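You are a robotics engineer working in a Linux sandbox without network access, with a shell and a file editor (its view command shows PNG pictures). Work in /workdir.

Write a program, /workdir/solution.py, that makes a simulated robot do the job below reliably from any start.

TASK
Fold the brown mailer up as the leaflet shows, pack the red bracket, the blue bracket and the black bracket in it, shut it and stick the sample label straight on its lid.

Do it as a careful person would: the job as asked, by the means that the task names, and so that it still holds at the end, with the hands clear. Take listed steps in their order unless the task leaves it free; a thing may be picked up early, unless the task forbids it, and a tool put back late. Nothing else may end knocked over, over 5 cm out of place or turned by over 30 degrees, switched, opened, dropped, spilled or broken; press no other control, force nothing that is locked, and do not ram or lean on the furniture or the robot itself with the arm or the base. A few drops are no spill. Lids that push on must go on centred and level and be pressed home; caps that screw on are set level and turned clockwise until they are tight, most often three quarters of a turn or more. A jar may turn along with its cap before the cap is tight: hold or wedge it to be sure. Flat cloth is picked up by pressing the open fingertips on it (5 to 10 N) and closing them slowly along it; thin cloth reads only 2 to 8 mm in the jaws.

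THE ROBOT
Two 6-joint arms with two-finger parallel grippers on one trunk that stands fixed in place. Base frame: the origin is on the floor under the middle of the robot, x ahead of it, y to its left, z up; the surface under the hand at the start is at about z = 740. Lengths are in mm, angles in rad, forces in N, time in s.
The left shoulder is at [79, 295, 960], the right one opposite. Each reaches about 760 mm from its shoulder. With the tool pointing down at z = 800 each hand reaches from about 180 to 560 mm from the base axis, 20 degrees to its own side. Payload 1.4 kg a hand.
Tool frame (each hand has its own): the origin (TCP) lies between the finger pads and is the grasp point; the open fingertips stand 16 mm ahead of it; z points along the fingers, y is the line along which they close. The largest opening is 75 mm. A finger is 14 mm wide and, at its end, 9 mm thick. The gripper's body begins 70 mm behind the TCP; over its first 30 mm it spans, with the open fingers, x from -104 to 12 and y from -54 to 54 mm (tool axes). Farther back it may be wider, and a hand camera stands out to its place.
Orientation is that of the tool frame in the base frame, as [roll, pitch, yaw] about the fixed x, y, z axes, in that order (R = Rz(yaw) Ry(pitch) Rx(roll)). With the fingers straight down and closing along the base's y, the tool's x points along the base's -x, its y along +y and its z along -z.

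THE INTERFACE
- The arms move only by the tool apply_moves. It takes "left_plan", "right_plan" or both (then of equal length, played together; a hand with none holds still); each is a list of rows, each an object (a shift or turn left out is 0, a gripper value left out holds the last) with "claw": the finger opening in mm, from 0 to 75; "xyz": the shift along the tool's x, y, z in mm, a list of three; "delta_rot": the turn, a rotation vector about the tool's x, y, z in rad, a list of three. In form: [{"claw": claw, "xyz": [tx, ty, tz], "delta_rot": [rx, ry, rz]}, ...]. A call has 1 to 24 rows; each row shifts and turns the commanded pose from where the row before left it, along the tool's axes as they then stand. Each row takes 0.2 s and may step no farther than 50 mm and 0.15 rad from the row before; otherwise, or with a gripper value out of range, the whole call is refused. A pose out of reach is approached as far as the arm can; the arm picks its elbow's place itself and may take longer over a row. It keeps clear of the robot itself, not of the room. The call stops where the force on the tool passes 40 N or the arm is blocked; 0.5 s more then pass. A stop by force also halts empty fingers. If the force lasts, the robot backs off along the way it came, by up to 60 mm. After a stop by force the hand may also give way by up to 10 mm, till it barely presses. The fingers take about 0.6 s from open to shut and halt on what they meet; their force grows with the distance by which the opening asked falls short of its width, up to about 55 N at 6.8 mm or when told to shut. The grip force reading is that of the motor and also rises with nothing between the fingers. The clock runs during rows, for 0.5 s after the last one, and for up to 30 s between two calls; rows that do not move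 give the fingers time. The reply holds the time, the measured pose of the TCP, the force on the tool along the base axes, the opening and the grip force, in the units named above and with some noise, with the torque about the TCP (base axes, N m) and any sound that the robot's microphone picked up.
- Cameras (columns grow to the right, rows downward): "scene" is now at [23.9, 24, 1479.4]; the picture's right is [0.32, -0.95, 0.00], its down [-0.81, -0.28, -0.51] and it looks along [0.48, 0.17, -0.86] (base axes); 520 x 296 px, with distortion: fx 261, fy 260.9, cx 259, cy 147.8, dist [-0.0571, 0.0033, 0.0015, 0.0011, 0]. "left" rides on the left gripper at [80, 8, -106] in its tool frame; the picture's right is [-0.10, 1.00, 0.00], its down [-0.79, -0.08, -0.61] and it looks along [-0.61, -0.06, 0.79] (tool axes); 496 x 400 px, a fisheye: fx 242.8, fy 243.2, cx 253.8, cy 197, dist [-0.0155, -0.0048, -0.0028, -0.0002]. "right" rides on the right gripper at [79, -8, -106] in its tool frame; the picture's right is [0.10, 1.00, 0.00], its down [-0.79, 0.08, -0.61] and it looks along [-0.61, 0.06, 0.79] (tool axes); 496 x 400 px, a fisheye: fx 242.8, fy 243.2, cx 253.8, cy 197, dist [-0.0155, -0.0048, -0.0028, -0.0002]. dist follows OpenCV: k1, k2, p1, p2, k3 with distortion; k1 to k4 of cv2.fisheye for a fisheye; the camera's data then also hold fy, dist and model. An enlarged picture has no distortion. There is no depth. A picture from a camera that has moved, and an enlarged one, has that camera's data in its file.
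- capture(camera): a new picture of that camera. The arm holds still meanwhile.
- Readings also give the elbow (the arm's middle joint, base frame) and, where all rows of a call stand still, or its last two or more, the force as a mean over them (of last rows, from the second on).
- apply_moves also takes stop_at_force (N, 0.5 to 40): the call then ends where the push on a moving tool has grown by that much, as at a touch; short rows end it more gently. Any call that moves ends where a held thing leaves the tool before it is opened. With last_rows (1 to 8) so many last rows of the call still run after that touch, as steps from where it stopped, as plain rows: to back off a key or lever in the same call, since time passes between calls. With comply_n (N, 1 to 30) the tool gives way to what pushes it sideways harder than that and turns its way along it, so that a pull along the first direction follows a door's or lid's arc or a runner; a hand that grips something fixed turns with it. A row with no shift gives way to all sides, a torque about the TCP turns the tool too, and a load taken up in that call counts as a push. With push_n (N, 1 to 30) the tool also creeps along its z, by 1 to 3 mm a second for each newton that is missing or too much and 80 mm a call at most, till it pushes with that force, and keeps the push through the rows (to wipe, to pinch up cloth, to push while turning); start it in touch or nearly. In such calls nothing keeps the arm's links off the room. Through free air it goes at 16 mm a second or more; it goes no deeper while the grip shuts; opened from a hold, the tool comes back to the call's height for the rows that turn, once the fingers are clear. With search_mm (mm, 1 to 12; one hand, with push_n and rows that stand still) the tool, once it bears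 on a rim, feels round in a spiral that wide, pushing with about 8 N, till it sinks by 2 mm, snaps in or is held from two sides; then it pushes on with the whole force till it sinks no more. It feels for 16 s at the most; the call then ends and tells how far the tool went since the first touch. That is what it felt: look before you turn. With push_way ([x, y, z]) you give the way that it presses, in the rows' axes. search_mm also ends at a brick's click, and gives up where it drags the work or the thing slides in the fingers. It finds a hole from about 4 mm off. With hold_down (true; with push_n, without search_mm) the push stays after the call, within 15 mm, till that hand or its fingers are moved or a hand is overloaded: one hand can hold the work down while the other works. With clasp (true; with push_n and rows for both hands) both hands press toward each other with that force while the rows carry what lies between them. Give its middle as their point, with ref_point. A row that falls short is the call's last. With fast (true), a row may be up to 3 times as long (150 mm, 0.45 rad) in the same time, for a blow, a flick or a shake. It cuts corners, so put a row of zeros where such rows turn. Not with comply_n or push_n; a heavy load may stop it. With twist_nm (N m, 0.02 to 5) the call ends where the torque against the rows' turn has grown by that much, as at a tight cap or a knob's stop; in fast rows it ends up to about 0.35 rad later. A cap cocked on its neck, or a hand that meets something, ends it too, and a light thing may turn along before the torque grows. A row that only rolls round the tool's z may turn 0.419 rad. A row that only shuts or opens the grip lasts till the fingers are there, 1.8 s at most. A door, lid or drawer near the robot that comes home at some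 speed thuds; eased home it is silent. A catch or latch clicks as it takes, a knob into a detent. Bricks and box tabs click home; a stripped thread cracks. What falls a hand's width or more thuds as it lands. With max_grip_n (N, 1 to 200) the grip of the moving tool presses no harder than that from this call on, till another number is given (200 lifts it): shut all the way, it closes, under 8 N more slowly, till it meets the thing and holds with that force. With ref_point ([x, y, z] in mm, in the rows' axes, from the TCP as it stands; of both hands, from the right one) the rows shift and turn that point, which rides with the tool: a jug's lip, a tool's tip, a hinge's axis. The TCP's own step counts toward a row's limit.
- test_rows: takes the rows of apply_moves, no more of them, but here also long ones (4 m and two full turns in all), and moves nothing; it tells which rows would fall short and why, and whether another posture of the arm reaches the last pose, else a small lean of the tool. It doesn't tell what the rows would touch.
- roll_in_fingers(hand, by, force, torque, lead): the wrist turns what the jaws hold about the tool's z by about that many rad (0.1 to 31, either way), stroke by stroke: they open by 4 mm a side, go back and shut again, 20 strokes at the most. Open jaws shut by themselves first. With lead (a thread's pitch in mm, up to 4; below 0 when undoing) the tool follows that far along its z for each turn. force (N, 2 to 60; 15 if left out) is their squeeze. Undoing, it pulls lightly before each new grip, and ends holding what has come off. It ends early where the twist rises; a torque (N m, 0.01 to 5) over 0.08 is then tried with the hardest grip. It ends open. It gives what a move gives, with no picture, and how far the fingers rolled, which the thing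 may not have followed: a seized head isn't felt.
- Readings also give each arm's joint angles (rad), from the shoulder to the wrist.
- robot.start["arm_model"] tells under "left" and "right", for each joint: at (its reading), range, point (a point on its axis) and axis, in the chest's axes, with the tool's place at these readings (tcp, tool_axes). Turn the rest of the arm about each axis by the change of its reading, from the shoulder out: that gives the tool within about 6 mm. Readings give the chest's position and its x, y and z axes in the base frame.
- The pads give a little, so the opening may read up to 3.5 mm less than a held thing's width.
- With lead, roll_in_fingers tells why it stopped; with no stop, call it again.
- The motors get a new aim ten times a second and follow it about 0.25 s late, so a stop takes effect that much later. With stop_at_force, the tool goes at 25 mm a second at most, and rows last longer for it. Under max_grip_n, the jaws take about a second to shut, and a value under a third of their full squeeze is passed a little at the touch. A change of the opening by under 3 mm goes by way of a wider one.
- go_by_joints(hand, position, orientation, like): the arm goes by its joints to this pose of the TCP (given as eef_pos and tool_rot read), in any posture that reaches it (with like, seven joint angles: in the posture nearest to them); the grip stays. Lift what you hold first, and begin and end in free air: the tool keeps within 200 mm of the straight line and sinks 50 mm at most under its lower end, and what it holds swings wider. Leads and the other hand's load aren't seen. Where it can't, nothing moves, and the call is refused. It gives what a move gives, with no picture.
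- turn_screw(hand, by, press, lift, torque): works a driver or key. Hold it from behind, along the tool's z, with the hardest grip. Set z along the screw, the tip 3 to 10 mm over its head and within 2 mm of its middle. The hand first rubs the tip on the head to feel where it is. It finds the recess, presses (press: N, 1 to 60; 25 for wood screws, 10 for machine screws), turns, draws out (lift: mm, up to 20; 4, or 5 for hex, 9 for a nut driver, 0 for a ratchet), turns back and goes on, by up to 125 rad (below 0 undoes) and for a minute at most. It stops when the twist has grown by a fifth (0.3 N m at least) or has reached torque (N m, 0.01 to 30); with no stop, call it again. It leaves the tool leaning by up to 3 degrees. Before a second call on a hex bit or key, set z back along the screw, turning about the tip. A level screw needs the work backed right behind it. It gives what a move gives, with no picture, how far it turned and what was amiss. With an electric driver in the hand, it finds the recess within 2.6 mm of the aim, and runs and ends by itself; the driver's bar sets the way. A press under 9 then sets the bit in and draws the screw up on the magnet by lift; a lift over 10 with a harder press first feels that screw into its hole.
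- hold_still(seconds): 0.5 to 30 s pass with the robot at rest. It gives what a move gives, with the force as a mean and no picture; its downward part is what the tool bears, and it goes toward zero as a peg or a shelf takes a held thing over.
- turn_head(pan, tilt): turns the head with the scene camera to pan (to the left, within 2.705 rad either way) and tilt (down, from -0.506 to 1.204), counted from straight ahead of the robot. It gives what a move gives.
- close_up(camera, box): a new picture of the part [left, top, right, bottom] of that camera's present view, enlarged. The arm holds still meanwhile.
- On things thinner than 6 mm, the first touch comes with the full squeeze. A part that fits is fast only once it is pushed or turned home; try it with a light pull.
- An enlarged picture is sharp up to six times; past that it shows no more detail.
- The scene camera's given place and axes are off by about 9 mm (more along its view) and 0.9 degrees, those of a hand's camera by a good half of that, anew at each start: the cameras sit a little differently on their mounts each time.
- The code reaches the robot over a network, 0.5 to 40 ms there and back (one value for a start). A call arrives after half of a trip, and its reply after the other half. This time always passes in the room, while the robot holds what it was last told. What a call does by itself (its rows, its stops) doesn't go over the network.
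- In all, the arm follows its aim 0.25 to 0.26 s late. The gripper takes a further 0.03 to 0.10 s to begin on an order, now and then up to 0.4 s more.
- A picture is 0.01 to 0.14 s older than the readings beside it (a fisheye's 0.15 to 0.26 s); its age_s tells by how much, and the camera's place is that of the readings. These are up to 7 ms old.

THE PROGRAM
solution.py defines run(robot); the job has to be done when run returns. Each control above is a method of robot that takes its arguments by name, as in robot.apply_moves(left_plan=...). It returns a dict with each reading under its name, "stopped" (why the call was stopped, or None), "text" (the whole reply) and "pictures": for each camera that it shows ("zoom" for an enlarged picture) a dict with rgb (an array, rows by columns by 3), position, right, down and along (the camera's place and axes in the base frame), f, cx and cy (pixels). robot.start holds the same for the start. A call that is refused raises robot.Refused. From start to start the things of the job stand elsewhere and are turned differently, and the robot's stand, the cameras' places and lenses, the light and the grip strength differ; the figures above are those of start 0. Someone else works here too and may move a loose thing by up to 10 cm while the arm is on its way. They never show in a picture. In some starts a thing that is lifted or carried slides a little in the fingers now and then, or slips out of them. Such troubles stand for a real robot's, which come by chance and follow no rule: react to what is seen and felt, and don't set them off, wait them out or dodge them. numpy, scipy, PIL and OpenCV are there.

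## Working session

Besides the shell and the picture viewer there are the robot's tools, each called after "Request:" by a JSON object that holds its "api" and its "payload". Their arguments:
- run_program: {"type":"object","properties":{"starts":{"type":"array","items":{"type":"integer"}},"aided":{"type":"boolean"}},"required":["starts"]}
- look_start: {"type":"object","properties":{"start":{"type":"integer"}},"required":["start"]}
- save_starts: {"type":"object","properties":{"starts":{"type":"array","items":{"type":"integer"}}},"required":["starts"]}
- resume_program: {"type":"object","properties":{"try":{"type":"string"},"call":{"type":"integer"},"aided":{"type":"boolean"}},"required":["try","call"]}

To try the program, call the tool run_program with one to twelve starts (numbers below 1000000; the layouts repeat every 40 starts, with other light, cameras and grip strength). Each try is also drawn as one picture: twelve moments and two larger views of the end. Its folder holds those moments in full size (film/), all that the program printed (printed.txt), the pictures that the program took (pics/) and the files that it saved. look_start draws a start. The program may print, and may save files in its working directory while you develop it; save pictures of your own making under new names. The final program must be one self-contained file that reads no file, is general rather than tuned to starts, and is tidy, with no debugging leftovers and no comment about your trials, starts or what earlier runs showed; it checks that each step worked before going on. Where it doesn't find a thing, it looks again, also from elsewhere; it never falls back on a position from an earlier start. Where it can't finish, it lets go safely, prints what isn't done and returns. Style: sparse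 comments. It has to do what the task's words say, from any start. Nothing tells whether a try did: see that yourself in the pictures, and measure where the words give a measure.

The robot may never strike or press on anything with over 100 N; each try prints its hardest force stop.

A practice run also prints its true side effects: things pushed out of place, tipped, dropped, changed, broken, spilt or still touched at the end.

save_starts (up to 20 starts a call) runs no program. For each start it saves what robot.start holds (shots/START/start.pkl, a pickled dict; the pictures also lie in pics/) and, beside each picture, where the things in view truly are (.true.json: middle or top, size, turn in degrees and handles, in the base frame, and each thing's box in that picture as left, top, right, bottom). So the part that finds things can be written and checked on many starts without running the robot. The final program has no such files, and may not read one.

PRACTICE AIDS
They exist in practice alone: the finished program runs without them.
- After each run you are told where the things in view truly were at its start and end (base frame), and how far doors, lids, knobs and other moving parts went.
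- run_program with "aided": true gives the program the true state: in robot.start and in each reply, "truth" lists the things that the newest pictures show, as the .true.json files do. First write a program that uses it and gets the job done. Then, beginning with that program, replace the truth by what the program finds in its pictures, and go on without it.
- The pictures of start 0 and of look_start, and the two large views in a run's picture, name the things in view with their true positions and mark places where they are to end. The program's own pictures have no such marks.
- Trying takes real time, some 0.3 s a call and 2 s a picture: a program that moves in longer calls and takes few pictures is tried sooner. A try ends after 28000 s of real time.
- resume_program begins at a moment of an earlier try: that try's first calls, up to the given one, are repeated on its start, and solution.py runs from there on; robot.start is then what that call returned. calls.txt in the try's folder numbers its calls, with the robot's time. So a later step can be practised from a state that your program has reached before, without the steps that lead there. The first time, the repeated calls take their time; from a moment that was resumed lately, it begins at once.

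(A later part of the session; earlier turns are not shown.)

```bash
cd /workdir; sed -n 1,400p src/j_job.py
```

```text
# ---------------------------------------------------------------- what each stretch of work needs

SLOTS = (-42, 0, 42)

# Where the mailer suits the arms best, if the bench has room for it there.
WALL_PLACE, SIDE_PLACE, LID_PLACE = flat(450, 190, rad(-128)), flat(430, 115, rad(-90)), flat(400, -20, rad(-95))


class Work(dict):
    """For each hand that may lead: the mailer's shapes and the motions that want room."""

    def __init__(self, usual, **leads):
        super().__init__(leads)
        self.usual = usual


def locked(box, side):
    return box.bent({side + " outer": 90, side + " top": 80, side + " inner": 100, **dict.fromkeys(EARS[side], 90)})


def wall_pin(box, hand):
    return pinning(box, hand, list(product((40, 60, 80, 100, 120), (0, 25))), 62, [{"front": 90}, {"front": 147}], 1.0)


def side_pin(box, hand):
    """Holds the mailer down on one side. A grip on the finished wall is twisted so that it bears the far side down."""
    if box.angles[hand + " inner"] > 85:
        ways, s = clamping(box, hand), SIDES[hand]
        twist = box.pose @ hinge(vec(s * 90, 0, 0), Y, -s * rad(3)) @ inv(box.pose)
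        ways.add(twist @ ways.steps[1][0], ways.grip, push=-10 * Z)
        return ways
    return pinning(box, hand, list(product((30, 45, 58, 70), (-20, -5, 10))), 36, [dict.fromkeys(EARS[other(hand)], 86)], 0.3)


def front_work(box):
    box = box.bent({"front": max(box.angles["front"], 52)})
    return Work(WALL_PLACE, left=([box], [wall_pin(box, "right"), sweeping(box, "left")]))


def back_work(box):
    box = box.bent({"front": 84})
    return Work(WALL_PLACE, right=([box, pitched(box, 90, 15), pitched(box, 148, 0)],
                                   [levering(box, "right"), heeling(box, "right"), crushing(box, "left")]))


def side_work(box, sides):
    work = Work(SIDE_PLACE)
    for side in sides:
        ears = [name for name in EARS[side] if box.angles[name] < 65]
        tucked = box.bent(dict.fromkeys(ears, 86))
        work[side] = [box], [rolling(tucked, side), lifting(tucked, side), curling(tucked, side), side_pin(box, other(side)),
                             *[tucking(box.bent(dict.fromkeys(ears[:k], 86)), side, ear) for k, ear in enumerate(ears)]]
    return work


def packing_work(box):
    ways = [moving("right", "", slots(box, x)[0], slots(box, x), box.raised(), twists=[0]) for x in SLOTS[::2]]
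    return Work(LID_PLACE, right=([box], ways))


def flap_work(box):
    work = Work(LID_PLACE)
    for holder in HANDS:
        first, second = other(holder) + " wing", holder + " wing"
        pinched = box.bent({first: 172})
        tucked = pinched.bent({"tuck": 53})
        work[holder] = [box], [holding(box, holder), bending(box, other(holder), first),
                               folding(box.bent({first: 35}), other(holder)), bending(pinched, holder, "tuck"),
                               bending(tucked, holder, second), folding(tucked.bent({second: 35}), holder)]
    return work


def shutting_work(box):
    if box.angles["tuck"] < 30:
        box = box.bent({"lid": 22, "tuck": 53, "left wing": 103, "right wing": 103})
    return Work(LID_PLACE, **{h: ([box], [shutting(box, h), backing(box, other(h))]) for h in HANDS})


def closed(box):
    return box.bent({"back": 84, "lid": 97, "tuck": 88, "left wing": 90, "right wing": 90})


# ---------------------------------------------------------------- the job

class Job(Watch):
    def __init__(self, robot):
        super().__init__(robot)
        self.packed, self.locked, self.shunned, self.labelled = [], [], [], False
        self.tabs = dict.fromkeys(SIDES, 0)

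    # ------------------------------------------------------------ moving about

    def travel(self, hand, pose, claw, but=(), high=False):
        rig, arm = self.rig, self.rig[hand]
        if arm.astray:
            rig.jump(hand, arm.pose)
        poses, room = route(arm, self.bench, pose, claw, self.box.cloud(), posture(rig[other(hand)]), but, high)
        if room < -16:
            raise Cramped("the %s hand has no free way" % hand)
        rig.go(hand, list(zip(poses, [arm.claw] * min(2, len(poses) - 1) + [claw] * len(poses))), 45, 0.14)
        rig.settle(hand)

    def park(self, *hands):
        for hand in hands:
            arm = self.rig[hand]
            if gap(arm.aim, home_pose(arm))[0] > 5:
                self.travel(hand, home_pose(arm), arm.claw)

    def choose(self, choices, mate=None, near=None):
        for ways in choices:
            ways.choose(self.rig, self.bench, posture(self.rig[other(ways.hand)]) if mate is None else mate, near)
        return max(choices, key=lambda ways: ways.score)

    def postures(self, ways):
        return postures(self.rig[ways.hand], ways.choose(self.rig, self.bench).legs)

    @contextmanager
    def as_if(self, held):
        """For the time that a hand holds the mailer in another shape than it rests in."""
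        box, self.box = self.box, held
        try:
            yield box
        finally:
            self.box = box

    def approach(self, make, mate=None, look=None):
        """Goes to the start of the best of the ways that make() offers, and plans anew on what it sees from there."""
        ways = self.choose(make(), mate)
        for _ in range(4):
            if ways.room < -7:
                raise Cramped("the %s hand has no room" % ways.hand)
            hand, (start, claw, _) = ways.hand, ways.legs[0]
            self.travel(hand, start, claw, ways.but)
            (look or self.observe)(hand)
            ways = self.choose(make(), mate, start)
            if ways.hand != hand:
                self.park(hand)
            elif ways.room >= -7 and max(np.divide(gap(start, ways.legs[0][0]), (22, 0.3))) < 1:
                self.rig.go(hand, ways.legs[0], 12, 0.1, 0)
                return ways
        raise Failed("the work won't lie still")

    def enter(self, hand, leg):
        self.rig.go(hand, leg, 8)
        self.rig.settle(hand)

    def take(self, hand, leg, what, claw=0):
        self.enter(hand, leg)
        self.rig.go(hand, leg)
        self.rig.grip(hand, claw)
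        if self.rig[hand].width < claw + 1:
            raise Failed("the fingers missed the " + what)

    def drop(self, hand, claw, distance):
        self.rig.grip(hand, claw)
        self.rig.go(hand, backed(self.rig[hand].aim, distance), 12, rest=0)

    def pin(self, make, mate):
        ways = self.approach(lambda: [make()], mate)
        (pose, claw, _), (held, grip, push) = ways.legs[1], ways.legs[-1]
        self.enter(ways.hand, backed(pose, 12))
        self.rig.go(ways.hand, pose, 4, rest=0)
        if grip < claw:
            self.rig.grip(ways.hand, grip)
        self.rig.press(ways.hand, (held, grip, 1.25 * push))
        return ways.legs

    def unpin(self, hand, legs):
        self.rig.go(hand, legs[1][0], 15, rest=0)
        self.rig.grip(hand, legs[1][1], 0)
        self.rig.go(hand, legs[0][0], 15, rest=0)

    def withdraw(self):
        """Lets go of everything and takes both hands away."""
        for hand, arm in self.rig.arms.items():
            arm.contact = TIP
            if gap(arm.aim, home_pose(arm))[0] > 5:
                try:
                    if arm.astray:
                        self.rig.jump(hand, arm.pose)
                    self.rig.go(hand, arm.pose, 15, rest=0)
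                    self.rig.grip(hand, max(arm.claw, 24))
                    self.rig.go(hand, backed(arm.aim, 25), 12, rest=0)
                    self.rig.go(hand, backed(arm.aim, 30), 12, rest=0)
                except (Failed, self.rig.robot.Refused):
                    pass
        self.observe()
        for hand, arm in self.rig.arms.items():
            try:
                self.park(hand)
            except (Failed, self.rig.robot.Refused):
                self.rig.jump(hand, home_pose(arm))

    # ------------------------------------------------------------ getting ready

    def survey(self, hand, count=9):
        """Sights of the flat blank from a hand's camera in many postures. Also notes where it sees its fingertips."""
        rig, eye, sights, lights = self.rig, self.rig.eyes[hand], [], []
        for pose in survey_poses(rig[hand], eye, self.bench, self.box.pose, count):
            try:
                self.travel(hand, pose, 75)
            except Failed:
                continue
            rig.wait(0.6)
            view = rig.look(hand)
            sight = sight_blank(view, self.box.pose)
            if sight:
                sights.append(dict(sight, pic=view.raw, camera=hand, q=rig[hand].q.copy()))
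            lights.append(view.light)
        self.park(hand)
        if lights:
            light = np.percentile(lights, 70, axis=0).astype(np.float32)
            eye.tips = [find_tip(eye.pic, light, project(eye.pic, eye.nominal, tip)) for tip in TIPS]
        return sights

    def get_ready(self):
        """Finds everything, and learns how the arms and cameras truly sit by looking at the flat blank."""
        rig = self.rig
        rig.call("turn_head", pan=0.1, tilt=1.035)
        for hand in HANDS:
            rig.jump(hand, home_pose(rig[hand]))
        view = rig.look("scene")
        rig.eyes["scene"].pic = {k: v for k, v in view.raw.items() if k != "rgb"}
        self.bench, placings, hands = find_bench(view), [], list(HANDS)
        self.spot_label()
        for _ in range(5):
            self.box = Box(find_blank(rig.look("scene"))[0])
            before = sight_from_head(rig, self.box.pose)
            sights = self.survey(hands[0])
            after = sight_from_head(rig, self.box.pose)
            if before and after and len(sights) > 4 and gap(before[0]["cam"], after[0]["cam"])[0] < 12:
                if placings and distances(self.box.pose, placings[-1][0]) < 12:
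                    placings[-1][1].extend(sights)
                else:
                    placings.append((self.box.pose, before + sights))
                hands.pop(0)
            if not hands:
                break
        else:
            raise Failed("the flat mailer isn't to be seen well")
        self.box = Box(adjust(rig, placings)[0][-1])
        self.bench = find_bench(rig.look("scene"))
        self.spot_label()
        for colour in BRACKETS:
            self.spot(colour)

    # ------------------------------------------------------------ making room

    def rate(self, bench, works, places, floor):
        room = np.full(len(places), 99.0)
        for work in works:
            k = np.flatnonzero(room > floor)
            if len(k):
                rooms = [rate_places(self.rig, bench, places[k], *needs, floor) for needs in work.values()]
                room[k] = np.minimum(room[k], np.max(rooms, 0))
        for pose in self.shunned:
            room = room - 12 * np.exp(-(distances(places, pose) / 40) ** 2)
        return room

    def search(self, bench, works, floor, effort=8):
        """The best place that the mailer can be slid to for these stretches of work, and the room there."""
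        def worth(room):
            return np.minimum(room, 13) + np.minimum(room - 4, 0)

        def oddness(places):
            return np.hypot(distances(places, works[0].usual), 60) / 18

        here = self.box.pose
        best = (self.rate(bench, works, here[None], floor)[0], here)
        top = worth(best[0]) - oddness(here) if best[0] > floor else -99
        cost = 4 + oddness(PLACES) + distances(PLACES, here) / 400
        for chunk in np.split(np.argsort(cost), 30 * 2 ** np.arange(7))[:effort]:
            least = top + cost[chunk[0]]
            if least >= 13:
                break
            room = self.rate(bench, works, PLACES[chunk], max(floor, least, min(least / 2 + 2, 4)))
            for k in np.argsort(cost[chunk] - worth(room))[:4]:
                if room[k] > floor and worth(room[k]) - cost[chunk[k]] > top:
                    missed = self.rate(bench, works, PLACES[chunk[k]] @ MISSES, -12).min()
                    left = min(room[k], max(missed + 6, room[k] - 10)) + min(slide(bench, self.box, PLACES[chunk[k]])[1], 0)
                    if worth(left) - cost[chunk[k]] > top:
                        top, best = worth(left) - cost[chunk[k]], (left, PLACES[chunk[k]])
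        return best

    def find_place(self, works, wishes=()):
        """Where to do the work; if it can be, a place that also suits the work to come. Clears brackets off it."""
        room, place = self.search(self.bench, [*works, *wishes], 4, 5) if wishes else (0, None)
        if room < 7:
            room, place = self.search(self.bench, works, -8)
        if room < 6 and self.brackets:
            bare = self.bench.without(*self.brackets)
            more, there = self.search(bare, works, room + 3)
            if more > room + 3:
                place, path = there, slide(bare, self.box, there)[0] @ inv(self.box.pose)
                for colour in list(self.brackets):
                    bench = self.bench.without(*set(self.brackets) - {colour})
                    if (self.rate(bench, works, place[None], -8)[0] < min(more, 9) - 1
                            or (footing(bench, self.box, path) < np.minimum(footing(bare, self.box, path), 8)).any()):
                        self.shelve(colour)
        return place

    def make_room(self, work, wishes=(), enough=99):
        """Slides the mailer to where the work has room, unless it has enough here. Tells which hand is to lead."""
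        place = self.box.pose
        if self.rate(self.bench, [work], place[None], -12)[0] < enough:
            place = self.find_place([work], wishes)
        for _ in range(6):
            if distances(place, self.box.pose) < 9:
                break
            self.haul(place)
        places = np.array([place, self.box.pose])
        return max(work, key=lambda lead: np.maximum(rate_places(self.rig, self.bench, places, *work[lead], -12), -15).sum())

    def hauling(self, place):
        """Grips on a wall; the farther they can take the mailer on its way, the better."""
        box, path, choices = self.box, slide(self.bench, self.box, place)[0], []
        if box.angles["front"] < 14:
            raise Failed("the front wall lies too low for a grip")
        grip = clamping if box.angles["lid"] > 12 else carrying if box.angles["front"] > 72 else scooping
        for hand in HANDS:
            ways = grip(box, hand)
            ways.paths = (path @ inv(box.pose))[:, None] @ ways.steps[-1][0]
            free = [leeway(self.rig[hand], self.bench, np.r_[poses, backed(poses, 45)], 26).reshape(2, -1).min(0)
                    for poses in ways.paths]
            ways.places, ways.progress = path, np.cumprod(np.array(free) > 2, 0).sum(0)
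            ways.cost = ways.cost + 60 * (1 - ways.progress / len(path)) + 8 * (ways.progress < len(path))
            choices.append(ways)
        return choices

    def haul(self, place):
        rig, ways = self.rig, self.approach(lambda: self.hauling(place))
        hand, legs, count = ways.hand, ways.legs, max(ways.progress[ways.way], 1)
        scooped = len(legs) > 2
        if scooped:
            self.enter(hand, legs[1])
            rig.go(hand, legs[2:4], 4)
            rig.go(hand, legs[4], 4, rest=2)
            rig.grip(hand, 0, 0)
            rig.go(hand, legs[5:], 4, 0.08)
            if rig[hand].width < 1:
                raise Failed("the fingers missed the front wall")
        else:
            self.take(hand, legs[1], "wall", ways.grip)
        rig.go(hand, list(ways.paths[:count, ways.way]), 12, 0.08)
        shift = ways.places[count - 1] @ inv(self.box.pose)
        self.box = self.box.moved(ways.places[count - 1])
        if scooped:
            rig.wait(4)
            poses = shift @ np.array([leg[0] for leg in legs[6:4:-1]])
            free = leeway(rig[hand], self.bench, np.r_[poses, backed(poses, 45)], 30).reshape(2, -1).min(0)
            rig.go(hand, [rig[hand].aim, *poses[np.cumprod(free > 2) > 0]], 5, 0.08, 0)
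            self.expect({"front": max(52, self.box.angles["front"])})
        self.drop(hand, legs[0][1], 45)
        self.park(hand)
        self.observe()

    # ------------------------------------------------------------ the front and back walls

    def pry_front(self):
        rig, ways = self.rig, self.approach(lambda: [prying(self.box, hand) for hand in HANDS])
        hand, k, rest = ways.hand, ways.way, self.box.angles["front"]
        arm, press, span = rig[hand], -20 * Z, 12 + WALL * np.cos(rad(rest))
        claw = min(75, span + 8)
        first = ways.pose(-2, claw)[k]
        self.enter(hand, (shifted(first, Z * (10 + WALL * np.sin(rad(rest)))), claw))
        rig.go(hand, [first, (first, claw, press)], 4)
        claw = span - 5
        rig.grip(hand, claw)
        arm.contact = ways.heel[k]
        for angle in range(6, int(ways.roll[k]) + 1, 4):
            if arm.squeeze < 7.5:
                claw -= 3.3
                if claw < 42:
                    break
                rig.grip(hand, claw)
            rig.go(hand, (ways.pose(angle, arm.width + 4)[k], claw, press))
        rig.wait(6)
        rig.go(hand, (arm.aim, claw, press / 2), rest=0)
        rig.go(hand, (ways.pose(angle, 75)[k], 75, press / 2), 3)
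        arm.contact = TIP
        rig.go(hand, [arm.aim, shifted(arm.aim, Z * 20), shifted(ways.pose(angle / 2, 75)[k], Z * 60)], 12, 0.1, 0)
        self.expect({"front": max(rest, 0.55 * angle + rest / 2)})

    def lift_front(self):
        if self.box.angles["front"] > 17 and self.choose([scooping(self.box, hand) for hand in HANDS]).room > 2:
            self.haul(self.find_place([front_work(self.box)], [back_work(self.box)]))
        else:
            self.pry_front()

    def set_front(self):
        rig, hand = self.rig, self.make_room(front_work(self.box))
        pinned = self.pin(lambda: wall_pin(self.box, other(hand)), self.postures(sweeping(self.box, hand)))
        legs = self.approach(lambda: [sweeping(self.box, hand)]).legs
        self.enter(hand, legs[1])
        rig.go(hand, legs[2:-1] + [(legs[-1][0], 0, legs[-2][2])])
        rig.press(hand, legs[-1])
        rig.wait(8)
        rig.go(hand, [leg[0] for leg in legs[:2:-1] + legs[1::-1]], 8, 0.1, 0)
```

```bash
cd /workdir; sed -n 400,750p src/j_job.py
```

```text
        rig.go(hand, [leg[0] for leg in legs[:2:-1] + legs[1::-1]], 8, 0.1, 0)
        self.expect({"front": 85})
        self.unpin(other(hand), pinned)

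    def take_ear(self, hand):
        """Grips a back ear; while it lies flat, the other hand tilts the blank for that. Gives the legs to come."""
        holder, box = other(hand), self.box
        if box.angles["back"] < 30:
            legs = self.approach(lambda: [heeling(self.box, hand)], self.postures(levering(box, hand))[:2]).legs
            self.take(holder, legs[1], "front wall")
            self.rig.go(holder, legs[2], 10, 0.06)
            with self.as_if(heeled(self.box, hand)) as box:
                legs = self.approach(lambda: [levering(box, hand)], look=lambda _: None).legs
                self.take(hand, legs[1], "back ear")
                self.drop(holder, 30, 55)
                self.park(holder)
        else:
            legs = self.approach(lambda: [levering(self.box, hand)]).legs
            self.take(hand, legs[1], "back ear")
        return legs[2:-1]

    def set_back(self):
        rig, hand = self.rig, self.make_room(back_work(self.box))
        helper, legs = other(hand), self.take_ear(hand)
        raising, holding, relaxing = legs[:-7], legs[-7:-3], legs[-3:]
        self.expect({"back": 85, hand + " back ear": -5})
        rig.go(hand, raising, 8, 0.06)
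        try:
            with self.as_if(pitched(self.box, *RAISE[-1][:2])) as box:
                mate = np.r_[posture(rig[hand]), postures(rig[hand], holding)]
                legs = self.approach(lambda: [crushing(box, helper)], mate, lambda _: None).legs
                self.enter(helper, legs[1])
                rig.move(6, 0.06, **{hand: holding[:3], helper: legs[2:4] + [(legs[4][0], 0, legs[3][2])]})
                rig.press(helper, legs[4])
                rig.wait(8)
                rig.move(6, 0.06, **{hand: holding[3], helper: legs[5]})
                rig.go(helper, legs[6], 12, rest=0)
                self.park(helper)
        finally:
            if not rig[helper].push.any():
                rig.go(hand, relaxing, 8, 0.06)
        self.drop(hand, 24, 50)

    # ------------------------------------------------------------ the sides

    def tuck_ear(self, side, name):
        legs = self.approach(lambda: [tucking(self.box, side, name)]).legs
        self.enter(side, legs[1])
        self.rig.go(side, legs[2:])
        self.rig.wait(6)
        self.rig.go(side, [leg[0] for leg in legs[-2:-5:-1]] + [backed(legs[-4][0], 60)], 8, 0.1, 0)
        self.expect({name: 82})
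        self.observe(side)

    def curl(self, side):
        legs = self.approach(lambda: [curling(self.box, side)]).legs
        self.rig.go(side, legs[1:-3], 5)
        self.rig.wait(5)
        self.rig.go(side, legs[-3:], 10, rest=0)
        self.expect({side + " outer": 3, side + " top": 45, side + " inner": 14})
        self.observe(side)

    def lift(self, side):
        legs = self.approach(lambda: [lifting(self.box, side)]).legs
        self.take(side, legs[1], "inner wall")
        self.rig.go(side, legs[2:-2], 5)
        self.rig.wait(6)
        self.rig.go(side, legs[-2], 8, rest=0)
        self.drop(side, 40, 45)
        self.expect({side + " outer": 40, side + " top": 26, side + " inner": 6})
        self.observe(side)

    def square(self, side, name):
        legs = self.approach(lambda: [squaring(self.box, side, name)]).legs
        self.take(side, legs[1], name)
        self.rig.go(side, legs[2], 3, rest=5)
        self.rig.go(side, legs[2][0], rest=0)
        self.drop(side, 24, 50)
        self.expect({name: 88, name.split()[1]: 86}, 6)

    def roll(self, side):
        rig, legs = self.rig, self.approach(lambda: [rolling(self.box, side)]).legs
        self.enter(side, legs[1])
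        self.expect({side + " outer": 90, side + " top": 78, side + " inner": 100}, 40)
        for leg in legs[2:len(ROLL)] + legs[len(ROLL):-len(LEAVE)] * 3:
            if self.home(side) or not rig.strive(side, leg, 5):
                break
        rig.go(side, legs[-len(LEAVE):], 8, rest=0)
        self.observe(side)

    def seat(self, side):
        legs = self.approach(lambda: [seating(self.box, side)]).legs
        self.rig.go(side, legs[1:3], 4, rest=5)
        self.rig.go(side, legs[3:], 8, rest=0)

    def home(self, side):
        """Whether both tabs of the side in hand have been heard to click into their slots."""
        self.tabs[side] += self.rig.clicks
        self.rig.clicks = 0
        return self.tabs[side] >= 2

    def rolled(self, side):
        return self.box.angles[side + " outer"] > 80 and self.box.angles[side + " inner"] > 85

    def close_side(self):
        sides = [side for side in SIDES if side not in self.locked]
        sides = [side for side in sides if max(self.box.angles[name] for name in EARS[side]) > 50] or sides
        side = next((side for side in sides if self.rolled(side)), None)
        try:
            if side is None:
                side = self.make_room(side_work(self.box, sides),
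                                      [side_work(self.box, [side]) for side in sides] if len(sides) > 1 else ())
                self.fold_side(side)
            for _ in range(2):
                if self.rolled(side) and not self.home(side):
                    self.seat(side)
        finally:
            if side and self.home(side):
                self.locked.append(side)
                self.box = locked(self.box, side)

    def fold_side(self, side):
        pinned = self.pin(lambda: side_pin(self.box, other(side)), self.postures(rolling(self.box, side)))
        for name in EARS[side] * 2:
            if self.box.angles[name] < 65:
                self.tuck_ear(side, name)
        if min(self.box.angles[name] for name in EARS[side]) < 55:
            raise Failed("an ear doesn't stay in")
        for _ in range(2):
            if sum(self.box.angles[name] for name in flap(side)) < 40:
                self.curl(side)
        if self.box.angles[side + " outer"] < 22:
            self.lift(side)
        for name in EARS[side] if not self.locked else ():
            self.square(side, name)
        self.roll(side)
        self.unpin(other(side), pinned)

    # ------------------------------------------------------------ the brackets

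    def carry(self, colour, ends, hands=HANDS):
        """Moves a bracket to one of the poses that ends() gives."""
        def make():
            return [moving(hand, colour, self.brackets[colour], ends(), self.box.raised(), **manner)
                    for hand in hands for manner in MANNERS]

        rig, ways = self.rig, self.approach(make, look=lambda hand: self.spot(colour, hand, "scene"))
        hand, legs = ways.hand, ways.legs
        self.take(hand, legs[1], colour + " bracket")
        rig.go(hand, legs[2][0], 12)
        self.travel(hand, legs[3][0], 0, ways.but)
        if rig[hand].width < 1:
            raise Failed("the %s bracket has slipped out of the fingers" % colour)
        rig.go(hand, legs[4][0], 8)
        held = rig[hand].width > 1
        rig.grip(hand, max(26, rig[hand].width + 12))
        rig.go(hand, legs[5][0], 12, rest=0)
        if not held:
            raise Failed("the %s bracket has slipped out of the fingers" % colour)
        return hand, ways.ends[ways.way]

    def shelve(self, colour):
        """Sets a bracket aside to the right, within easy reach."""
        spots = np.array([flat(x, y, rad(yaw)) for x in range(260, 521, 20) for y in range(-420, -59, 20) for yaw in (-90, -50)])
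        corners = spread(spots, cuboid((-12, 12), (-33, 33), [30]))
        free = np.min([self.bench.distance(corners, but=[colour]), corners[..., 0].min(1) - self.bench.front + 20,
                       np.linalg.norm(spots[:, None, :3, 3] - self.box.cloud()[::5], axis=-1).min(1) - 40], 0)
        worth = np.minimum(free, 45) - spots[:, 1, 3] / 8 - np.abs(spots[:, 0, 3] - 380) / 12 - 99 * (free < 22)
        spots = spots[np.argsort(-worth)[:6]]
        hand, pose = self.carry(colour, lambda: np.r_[spots, spots @ flat(0, 0, np.pi, 0)])
        self.place_bracket(colour, pose)
        self.park(hand)

    def pack(self):
        if not self.packed:
            self.make_room(packing_work(self.box), [flap_work(self.box)])
        for colour in list(self.brackets):
            self.spot(colour, "scene")
        colour = min(self.brackets, key=lambda c: self.brackets[c][0, 3])
        x = SLOTS[len(self.packed)]
        try:
            self.carry(colour, lambda: slots(self.box, x))
        except Cramped:
            self.withdraw()
            return self.shelve(colour)
        self.packed.append(colour)
        self.place_bracket(colour, None)

    # ------------------------------------------------------------ the lid

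    def bend(self, hand, name):
        legs = self.approach(lambda: [bending(self.box, hand, name)]).legs
        self.take(hand, legs[1], name)
        self.rig.go(hand, legs[2:6 if name == "tuck" else 5], 5, 0.08, 3)
        if name == "tuck":
            self.rig.wait(4)
        self.rig.go(hand, legs[6 if name == "tuck" else 5:-2], 5, 0.08, 0)
        self.drop(hand, 30, 50)
        self.expect({name: 53 if name == "tuck" else 35})
        self.observe(hand)

    def fold_wing(self, hand):
        """Ends with the wing pinched against the lid."""
        rig, name, holder = self.rig, hand + " wing", other(hand)
        if self.box.angles[name] < 20:
            self.bend(hand, name)
        legs = self.approach(lambda: [folding(self.box, hand)]).legs
        hold = rig[holder].aim
        self.enter(hand, legs[1])
        rig.move(5, 0.1, 1, **{hand: legs[2:-1], holder: [(hold, 0, -leg[2]) for leg in legs[2:-1]]})
        rig.move(3, 0.1, 2, **{hand: legs[-1], holder: hold})
        rig.wait(6)
        self.expect({name: 170 if rig[hand].width < 12 else 100}, 8)

    def let_go(self, hand):
        arm = self.rig[hand]
        self.rig.go(hand, (shifted(arm.aim, self.box.frame("lid")[:3, 2] * 22), 62), 5, rest=0)
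        self.rig.go(hand, backed(arm.aim, 70), 10, rest=0)
        self.expect({hand + " wing": 103})

    def fold_flaps(self):
        rig, holder = self.rig, self.make_room(flap_work(self.box), [shutting_work(self.box), self.label_work()])
        worker = other(holder)
        legs = self.approach(lambda: [holding(self.box, holder)], self.postures(folding(self.box, worker))).legs
        self.take(holder, legs[1], "lid")
        self.fold_wing(worker)
        self.drop(holder, 30, 70)
        if self.box.angles["tuck"] < 40:
            self.bend(holder, "tuck")
        self.fold_wing(holder)
        self.let_go(worker)
        self.park(worker)
        legs = self.choose([tipping(self.box, holder, rig[holder].aim[None])]).legs
        poses = np.array([leg[0] for leg in legs[:4]])
        count = int(np.cumprod(leeway(rig[holder], self.bench, poses, 6) > 0).sum())
        if count > 2:
            rig.go(holder, legs[1:count], 5, rest=2)
            rig.wait(4)
            rig.go(holder, legs[count][0] if count == 4 else legs[1][0], 5, rest=0)
            self.expect({"lid": 25 if count == 4 else 15})
        self.let_go(holder)

    def shut(self):
        rig, hand = self.rig, self.make_room(shutting_work(self.box), enough=-4)
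        stop = other(hand)
        legs = self.approach(lambda: [backing(self.box, stop)], self.postures(shutting(self.box, hand))).legs
        pose, ahead = legs[1][0], -self.box.pose[:3, 1]
        self.enter(stop, shifted(pose, Z * 4 - ahead * 4))
        pose = shifted(pose, ahead * 9)
        rig.go(stop, [shifted(pose, Z * 3), pose, (pose, 0, -12 * Z)], 4)
        self.box = self.box.moved(shifted(self.box.pose, ahead * 5))
        legs = self.approach(lambda: [shutting(self.box, hand)]).legs
        for leg in legs[1:7]:
            rig.go(hand, leg, 5)
        for leg in legs[7:10]:
            rig.go(hand, leg, 3, rest=2)
        rig.go(hand, [legs[9][0], *legs[10:14]], 5, rest=2)
        rig.wait(5)
        rig.go(hand, legs[14:], 8, rest=0)
        self.box = closed(self.box)
        self.expect({"lid": 97}, 40)
        rig.go(stop, [pose, shifted(pose, Z * 5 - ahead * 15), backed(shifted(pose, Z * 5 - ahead * 15), 40)], 8, rest=0)

    # ------------------------------------------------------------ the label

    def label_work(self):
        box, bench, work = closed(self.box), self.bench.without(*self.brackets), Work(LID_PLACE)
        for hand in HANDS:
            ways = labelling(box.moved(flat(0, 2000, 0)), hand, self.label)
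            if ways.rooms(self.rig[hand], bench, None, ways.steps[:4]).max() > 2:
                good = ways.rooms(self.rig[hand], bench, None, ways.steps[:4]) > 2
                ways = labelling(box, hand, self.label)
                ways.steps = [(poses[good], *more) for poses, *more in ways.steps[4:]]
                work[hand] = [box], [ways, dabbing(other(hand), label_place(box), [(0, 24), (0, -24)])]
        return work or shutting_work(self.box)

    def stick(self):
        rig = self.rig
        ways = self.approach(lambda: [labelling(self.box, hand, self.label) for hand in HANDS],
                             look=lambda hand: self.spot_label(hand, "scene"))
        hand, legs, place = ways.hand, ways.legs, ways.places[ways.way]
        helper = other(hand)
        self.enter(hand, legs[1])
        rig.go(hand, legs[1])
        rig.grip(hand, 0, 2)
        rig.go(hand, legs[2:4], 5)
        self.travel(hand, legs[4][0], 0, ways.but, True)
        rig.go(hand, legs[5], 5, rest=2)
        fingers = at(rig[hand].pose, hand_points(14))
        dab = self.approach(lambda: [dabbing(helper, place, [(0, 24)], fingers)], look=lambda _: None).legs
        rig.go(helper, [dab[1], (dab[1][0], 0, -6 * Z)], 5, rest=2)
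        rig.go(hand, legs[6], 3, rest=2)
        rig.go(hand, legs[7:9], 4, rest=2)
        rig.go(hand, legs[9], 12, rest=0)
        self.park(hand)
        rig.go(helper, [dab[1][0], dab[0]], rest=0)
        spots = [(0, 6), (0, -12), (0, -30), (-20, -30), (20, -30), (20, 28), (-20, 28)]
        legs = self.approach(lambda: [dabbing(helper, place, spots)], look=lambda _: None).legs
        for above, (pose, _, _) in zip(legs[::2], legs[1::2]):
            rig.go(helper, [above, pose, (pose, 0, -5 * Z)], 8, rest=2)
            rig.go(helper, [pose, above], 8, rest=0)
        self.labelled = True

    # ------------------------------------------------------------ the whole

    def pending(self):
        """The next thing to do, in words, and the step that does it."""
        angles = self.box.angles
        if not self.locked and max(angles[name] for names in EARS.values() for name in names) < 40:
            if angles["front"] < 42:
                return "raise the front wall", self.lift_front
            if angles["front"] < 79:
                return "set the front wall upright", self.set_front
            if angles["back"] < 79:
                return "set the back wall upright", self.set_back
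        if len(self.locked) < 2:
            return "close the sides", self.close_side
        if self.brackets:
            return "pack the brackets", self.pack
        if angles["lid"] < 90:
            if min(angles["left wing"], angles["right wing"]) < 84 or angles["tuck"] < 35:
                return "fold the wings and the tuck", self.fold_flaps
            return "shut the lid", self.shut
        if not self.labelled:
            return "stick the label on", self.stick
        return None, None

    def work(self):
        tries = {}
        while True:
            what, step = self.pending()
            tries[what] = tries.get(what, 0) + 1
            if what is None:
                return
            if tries[what] > 8:
                raise Failed("couldn't " + what)
            try:
                step()
                self.park(*HANDS)
            except (Failed, self.rig.robot.Refused) as trouble:
                print("While trying to %s: %s" % (what, trouble))
                if isinstance(trouble, Cramped):
                    self.shunned.append(self.box.pose)
                self.doubt = dict.fromkeys(self.box.angles, 25)
                self.withdraw()
            self.observe()
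```

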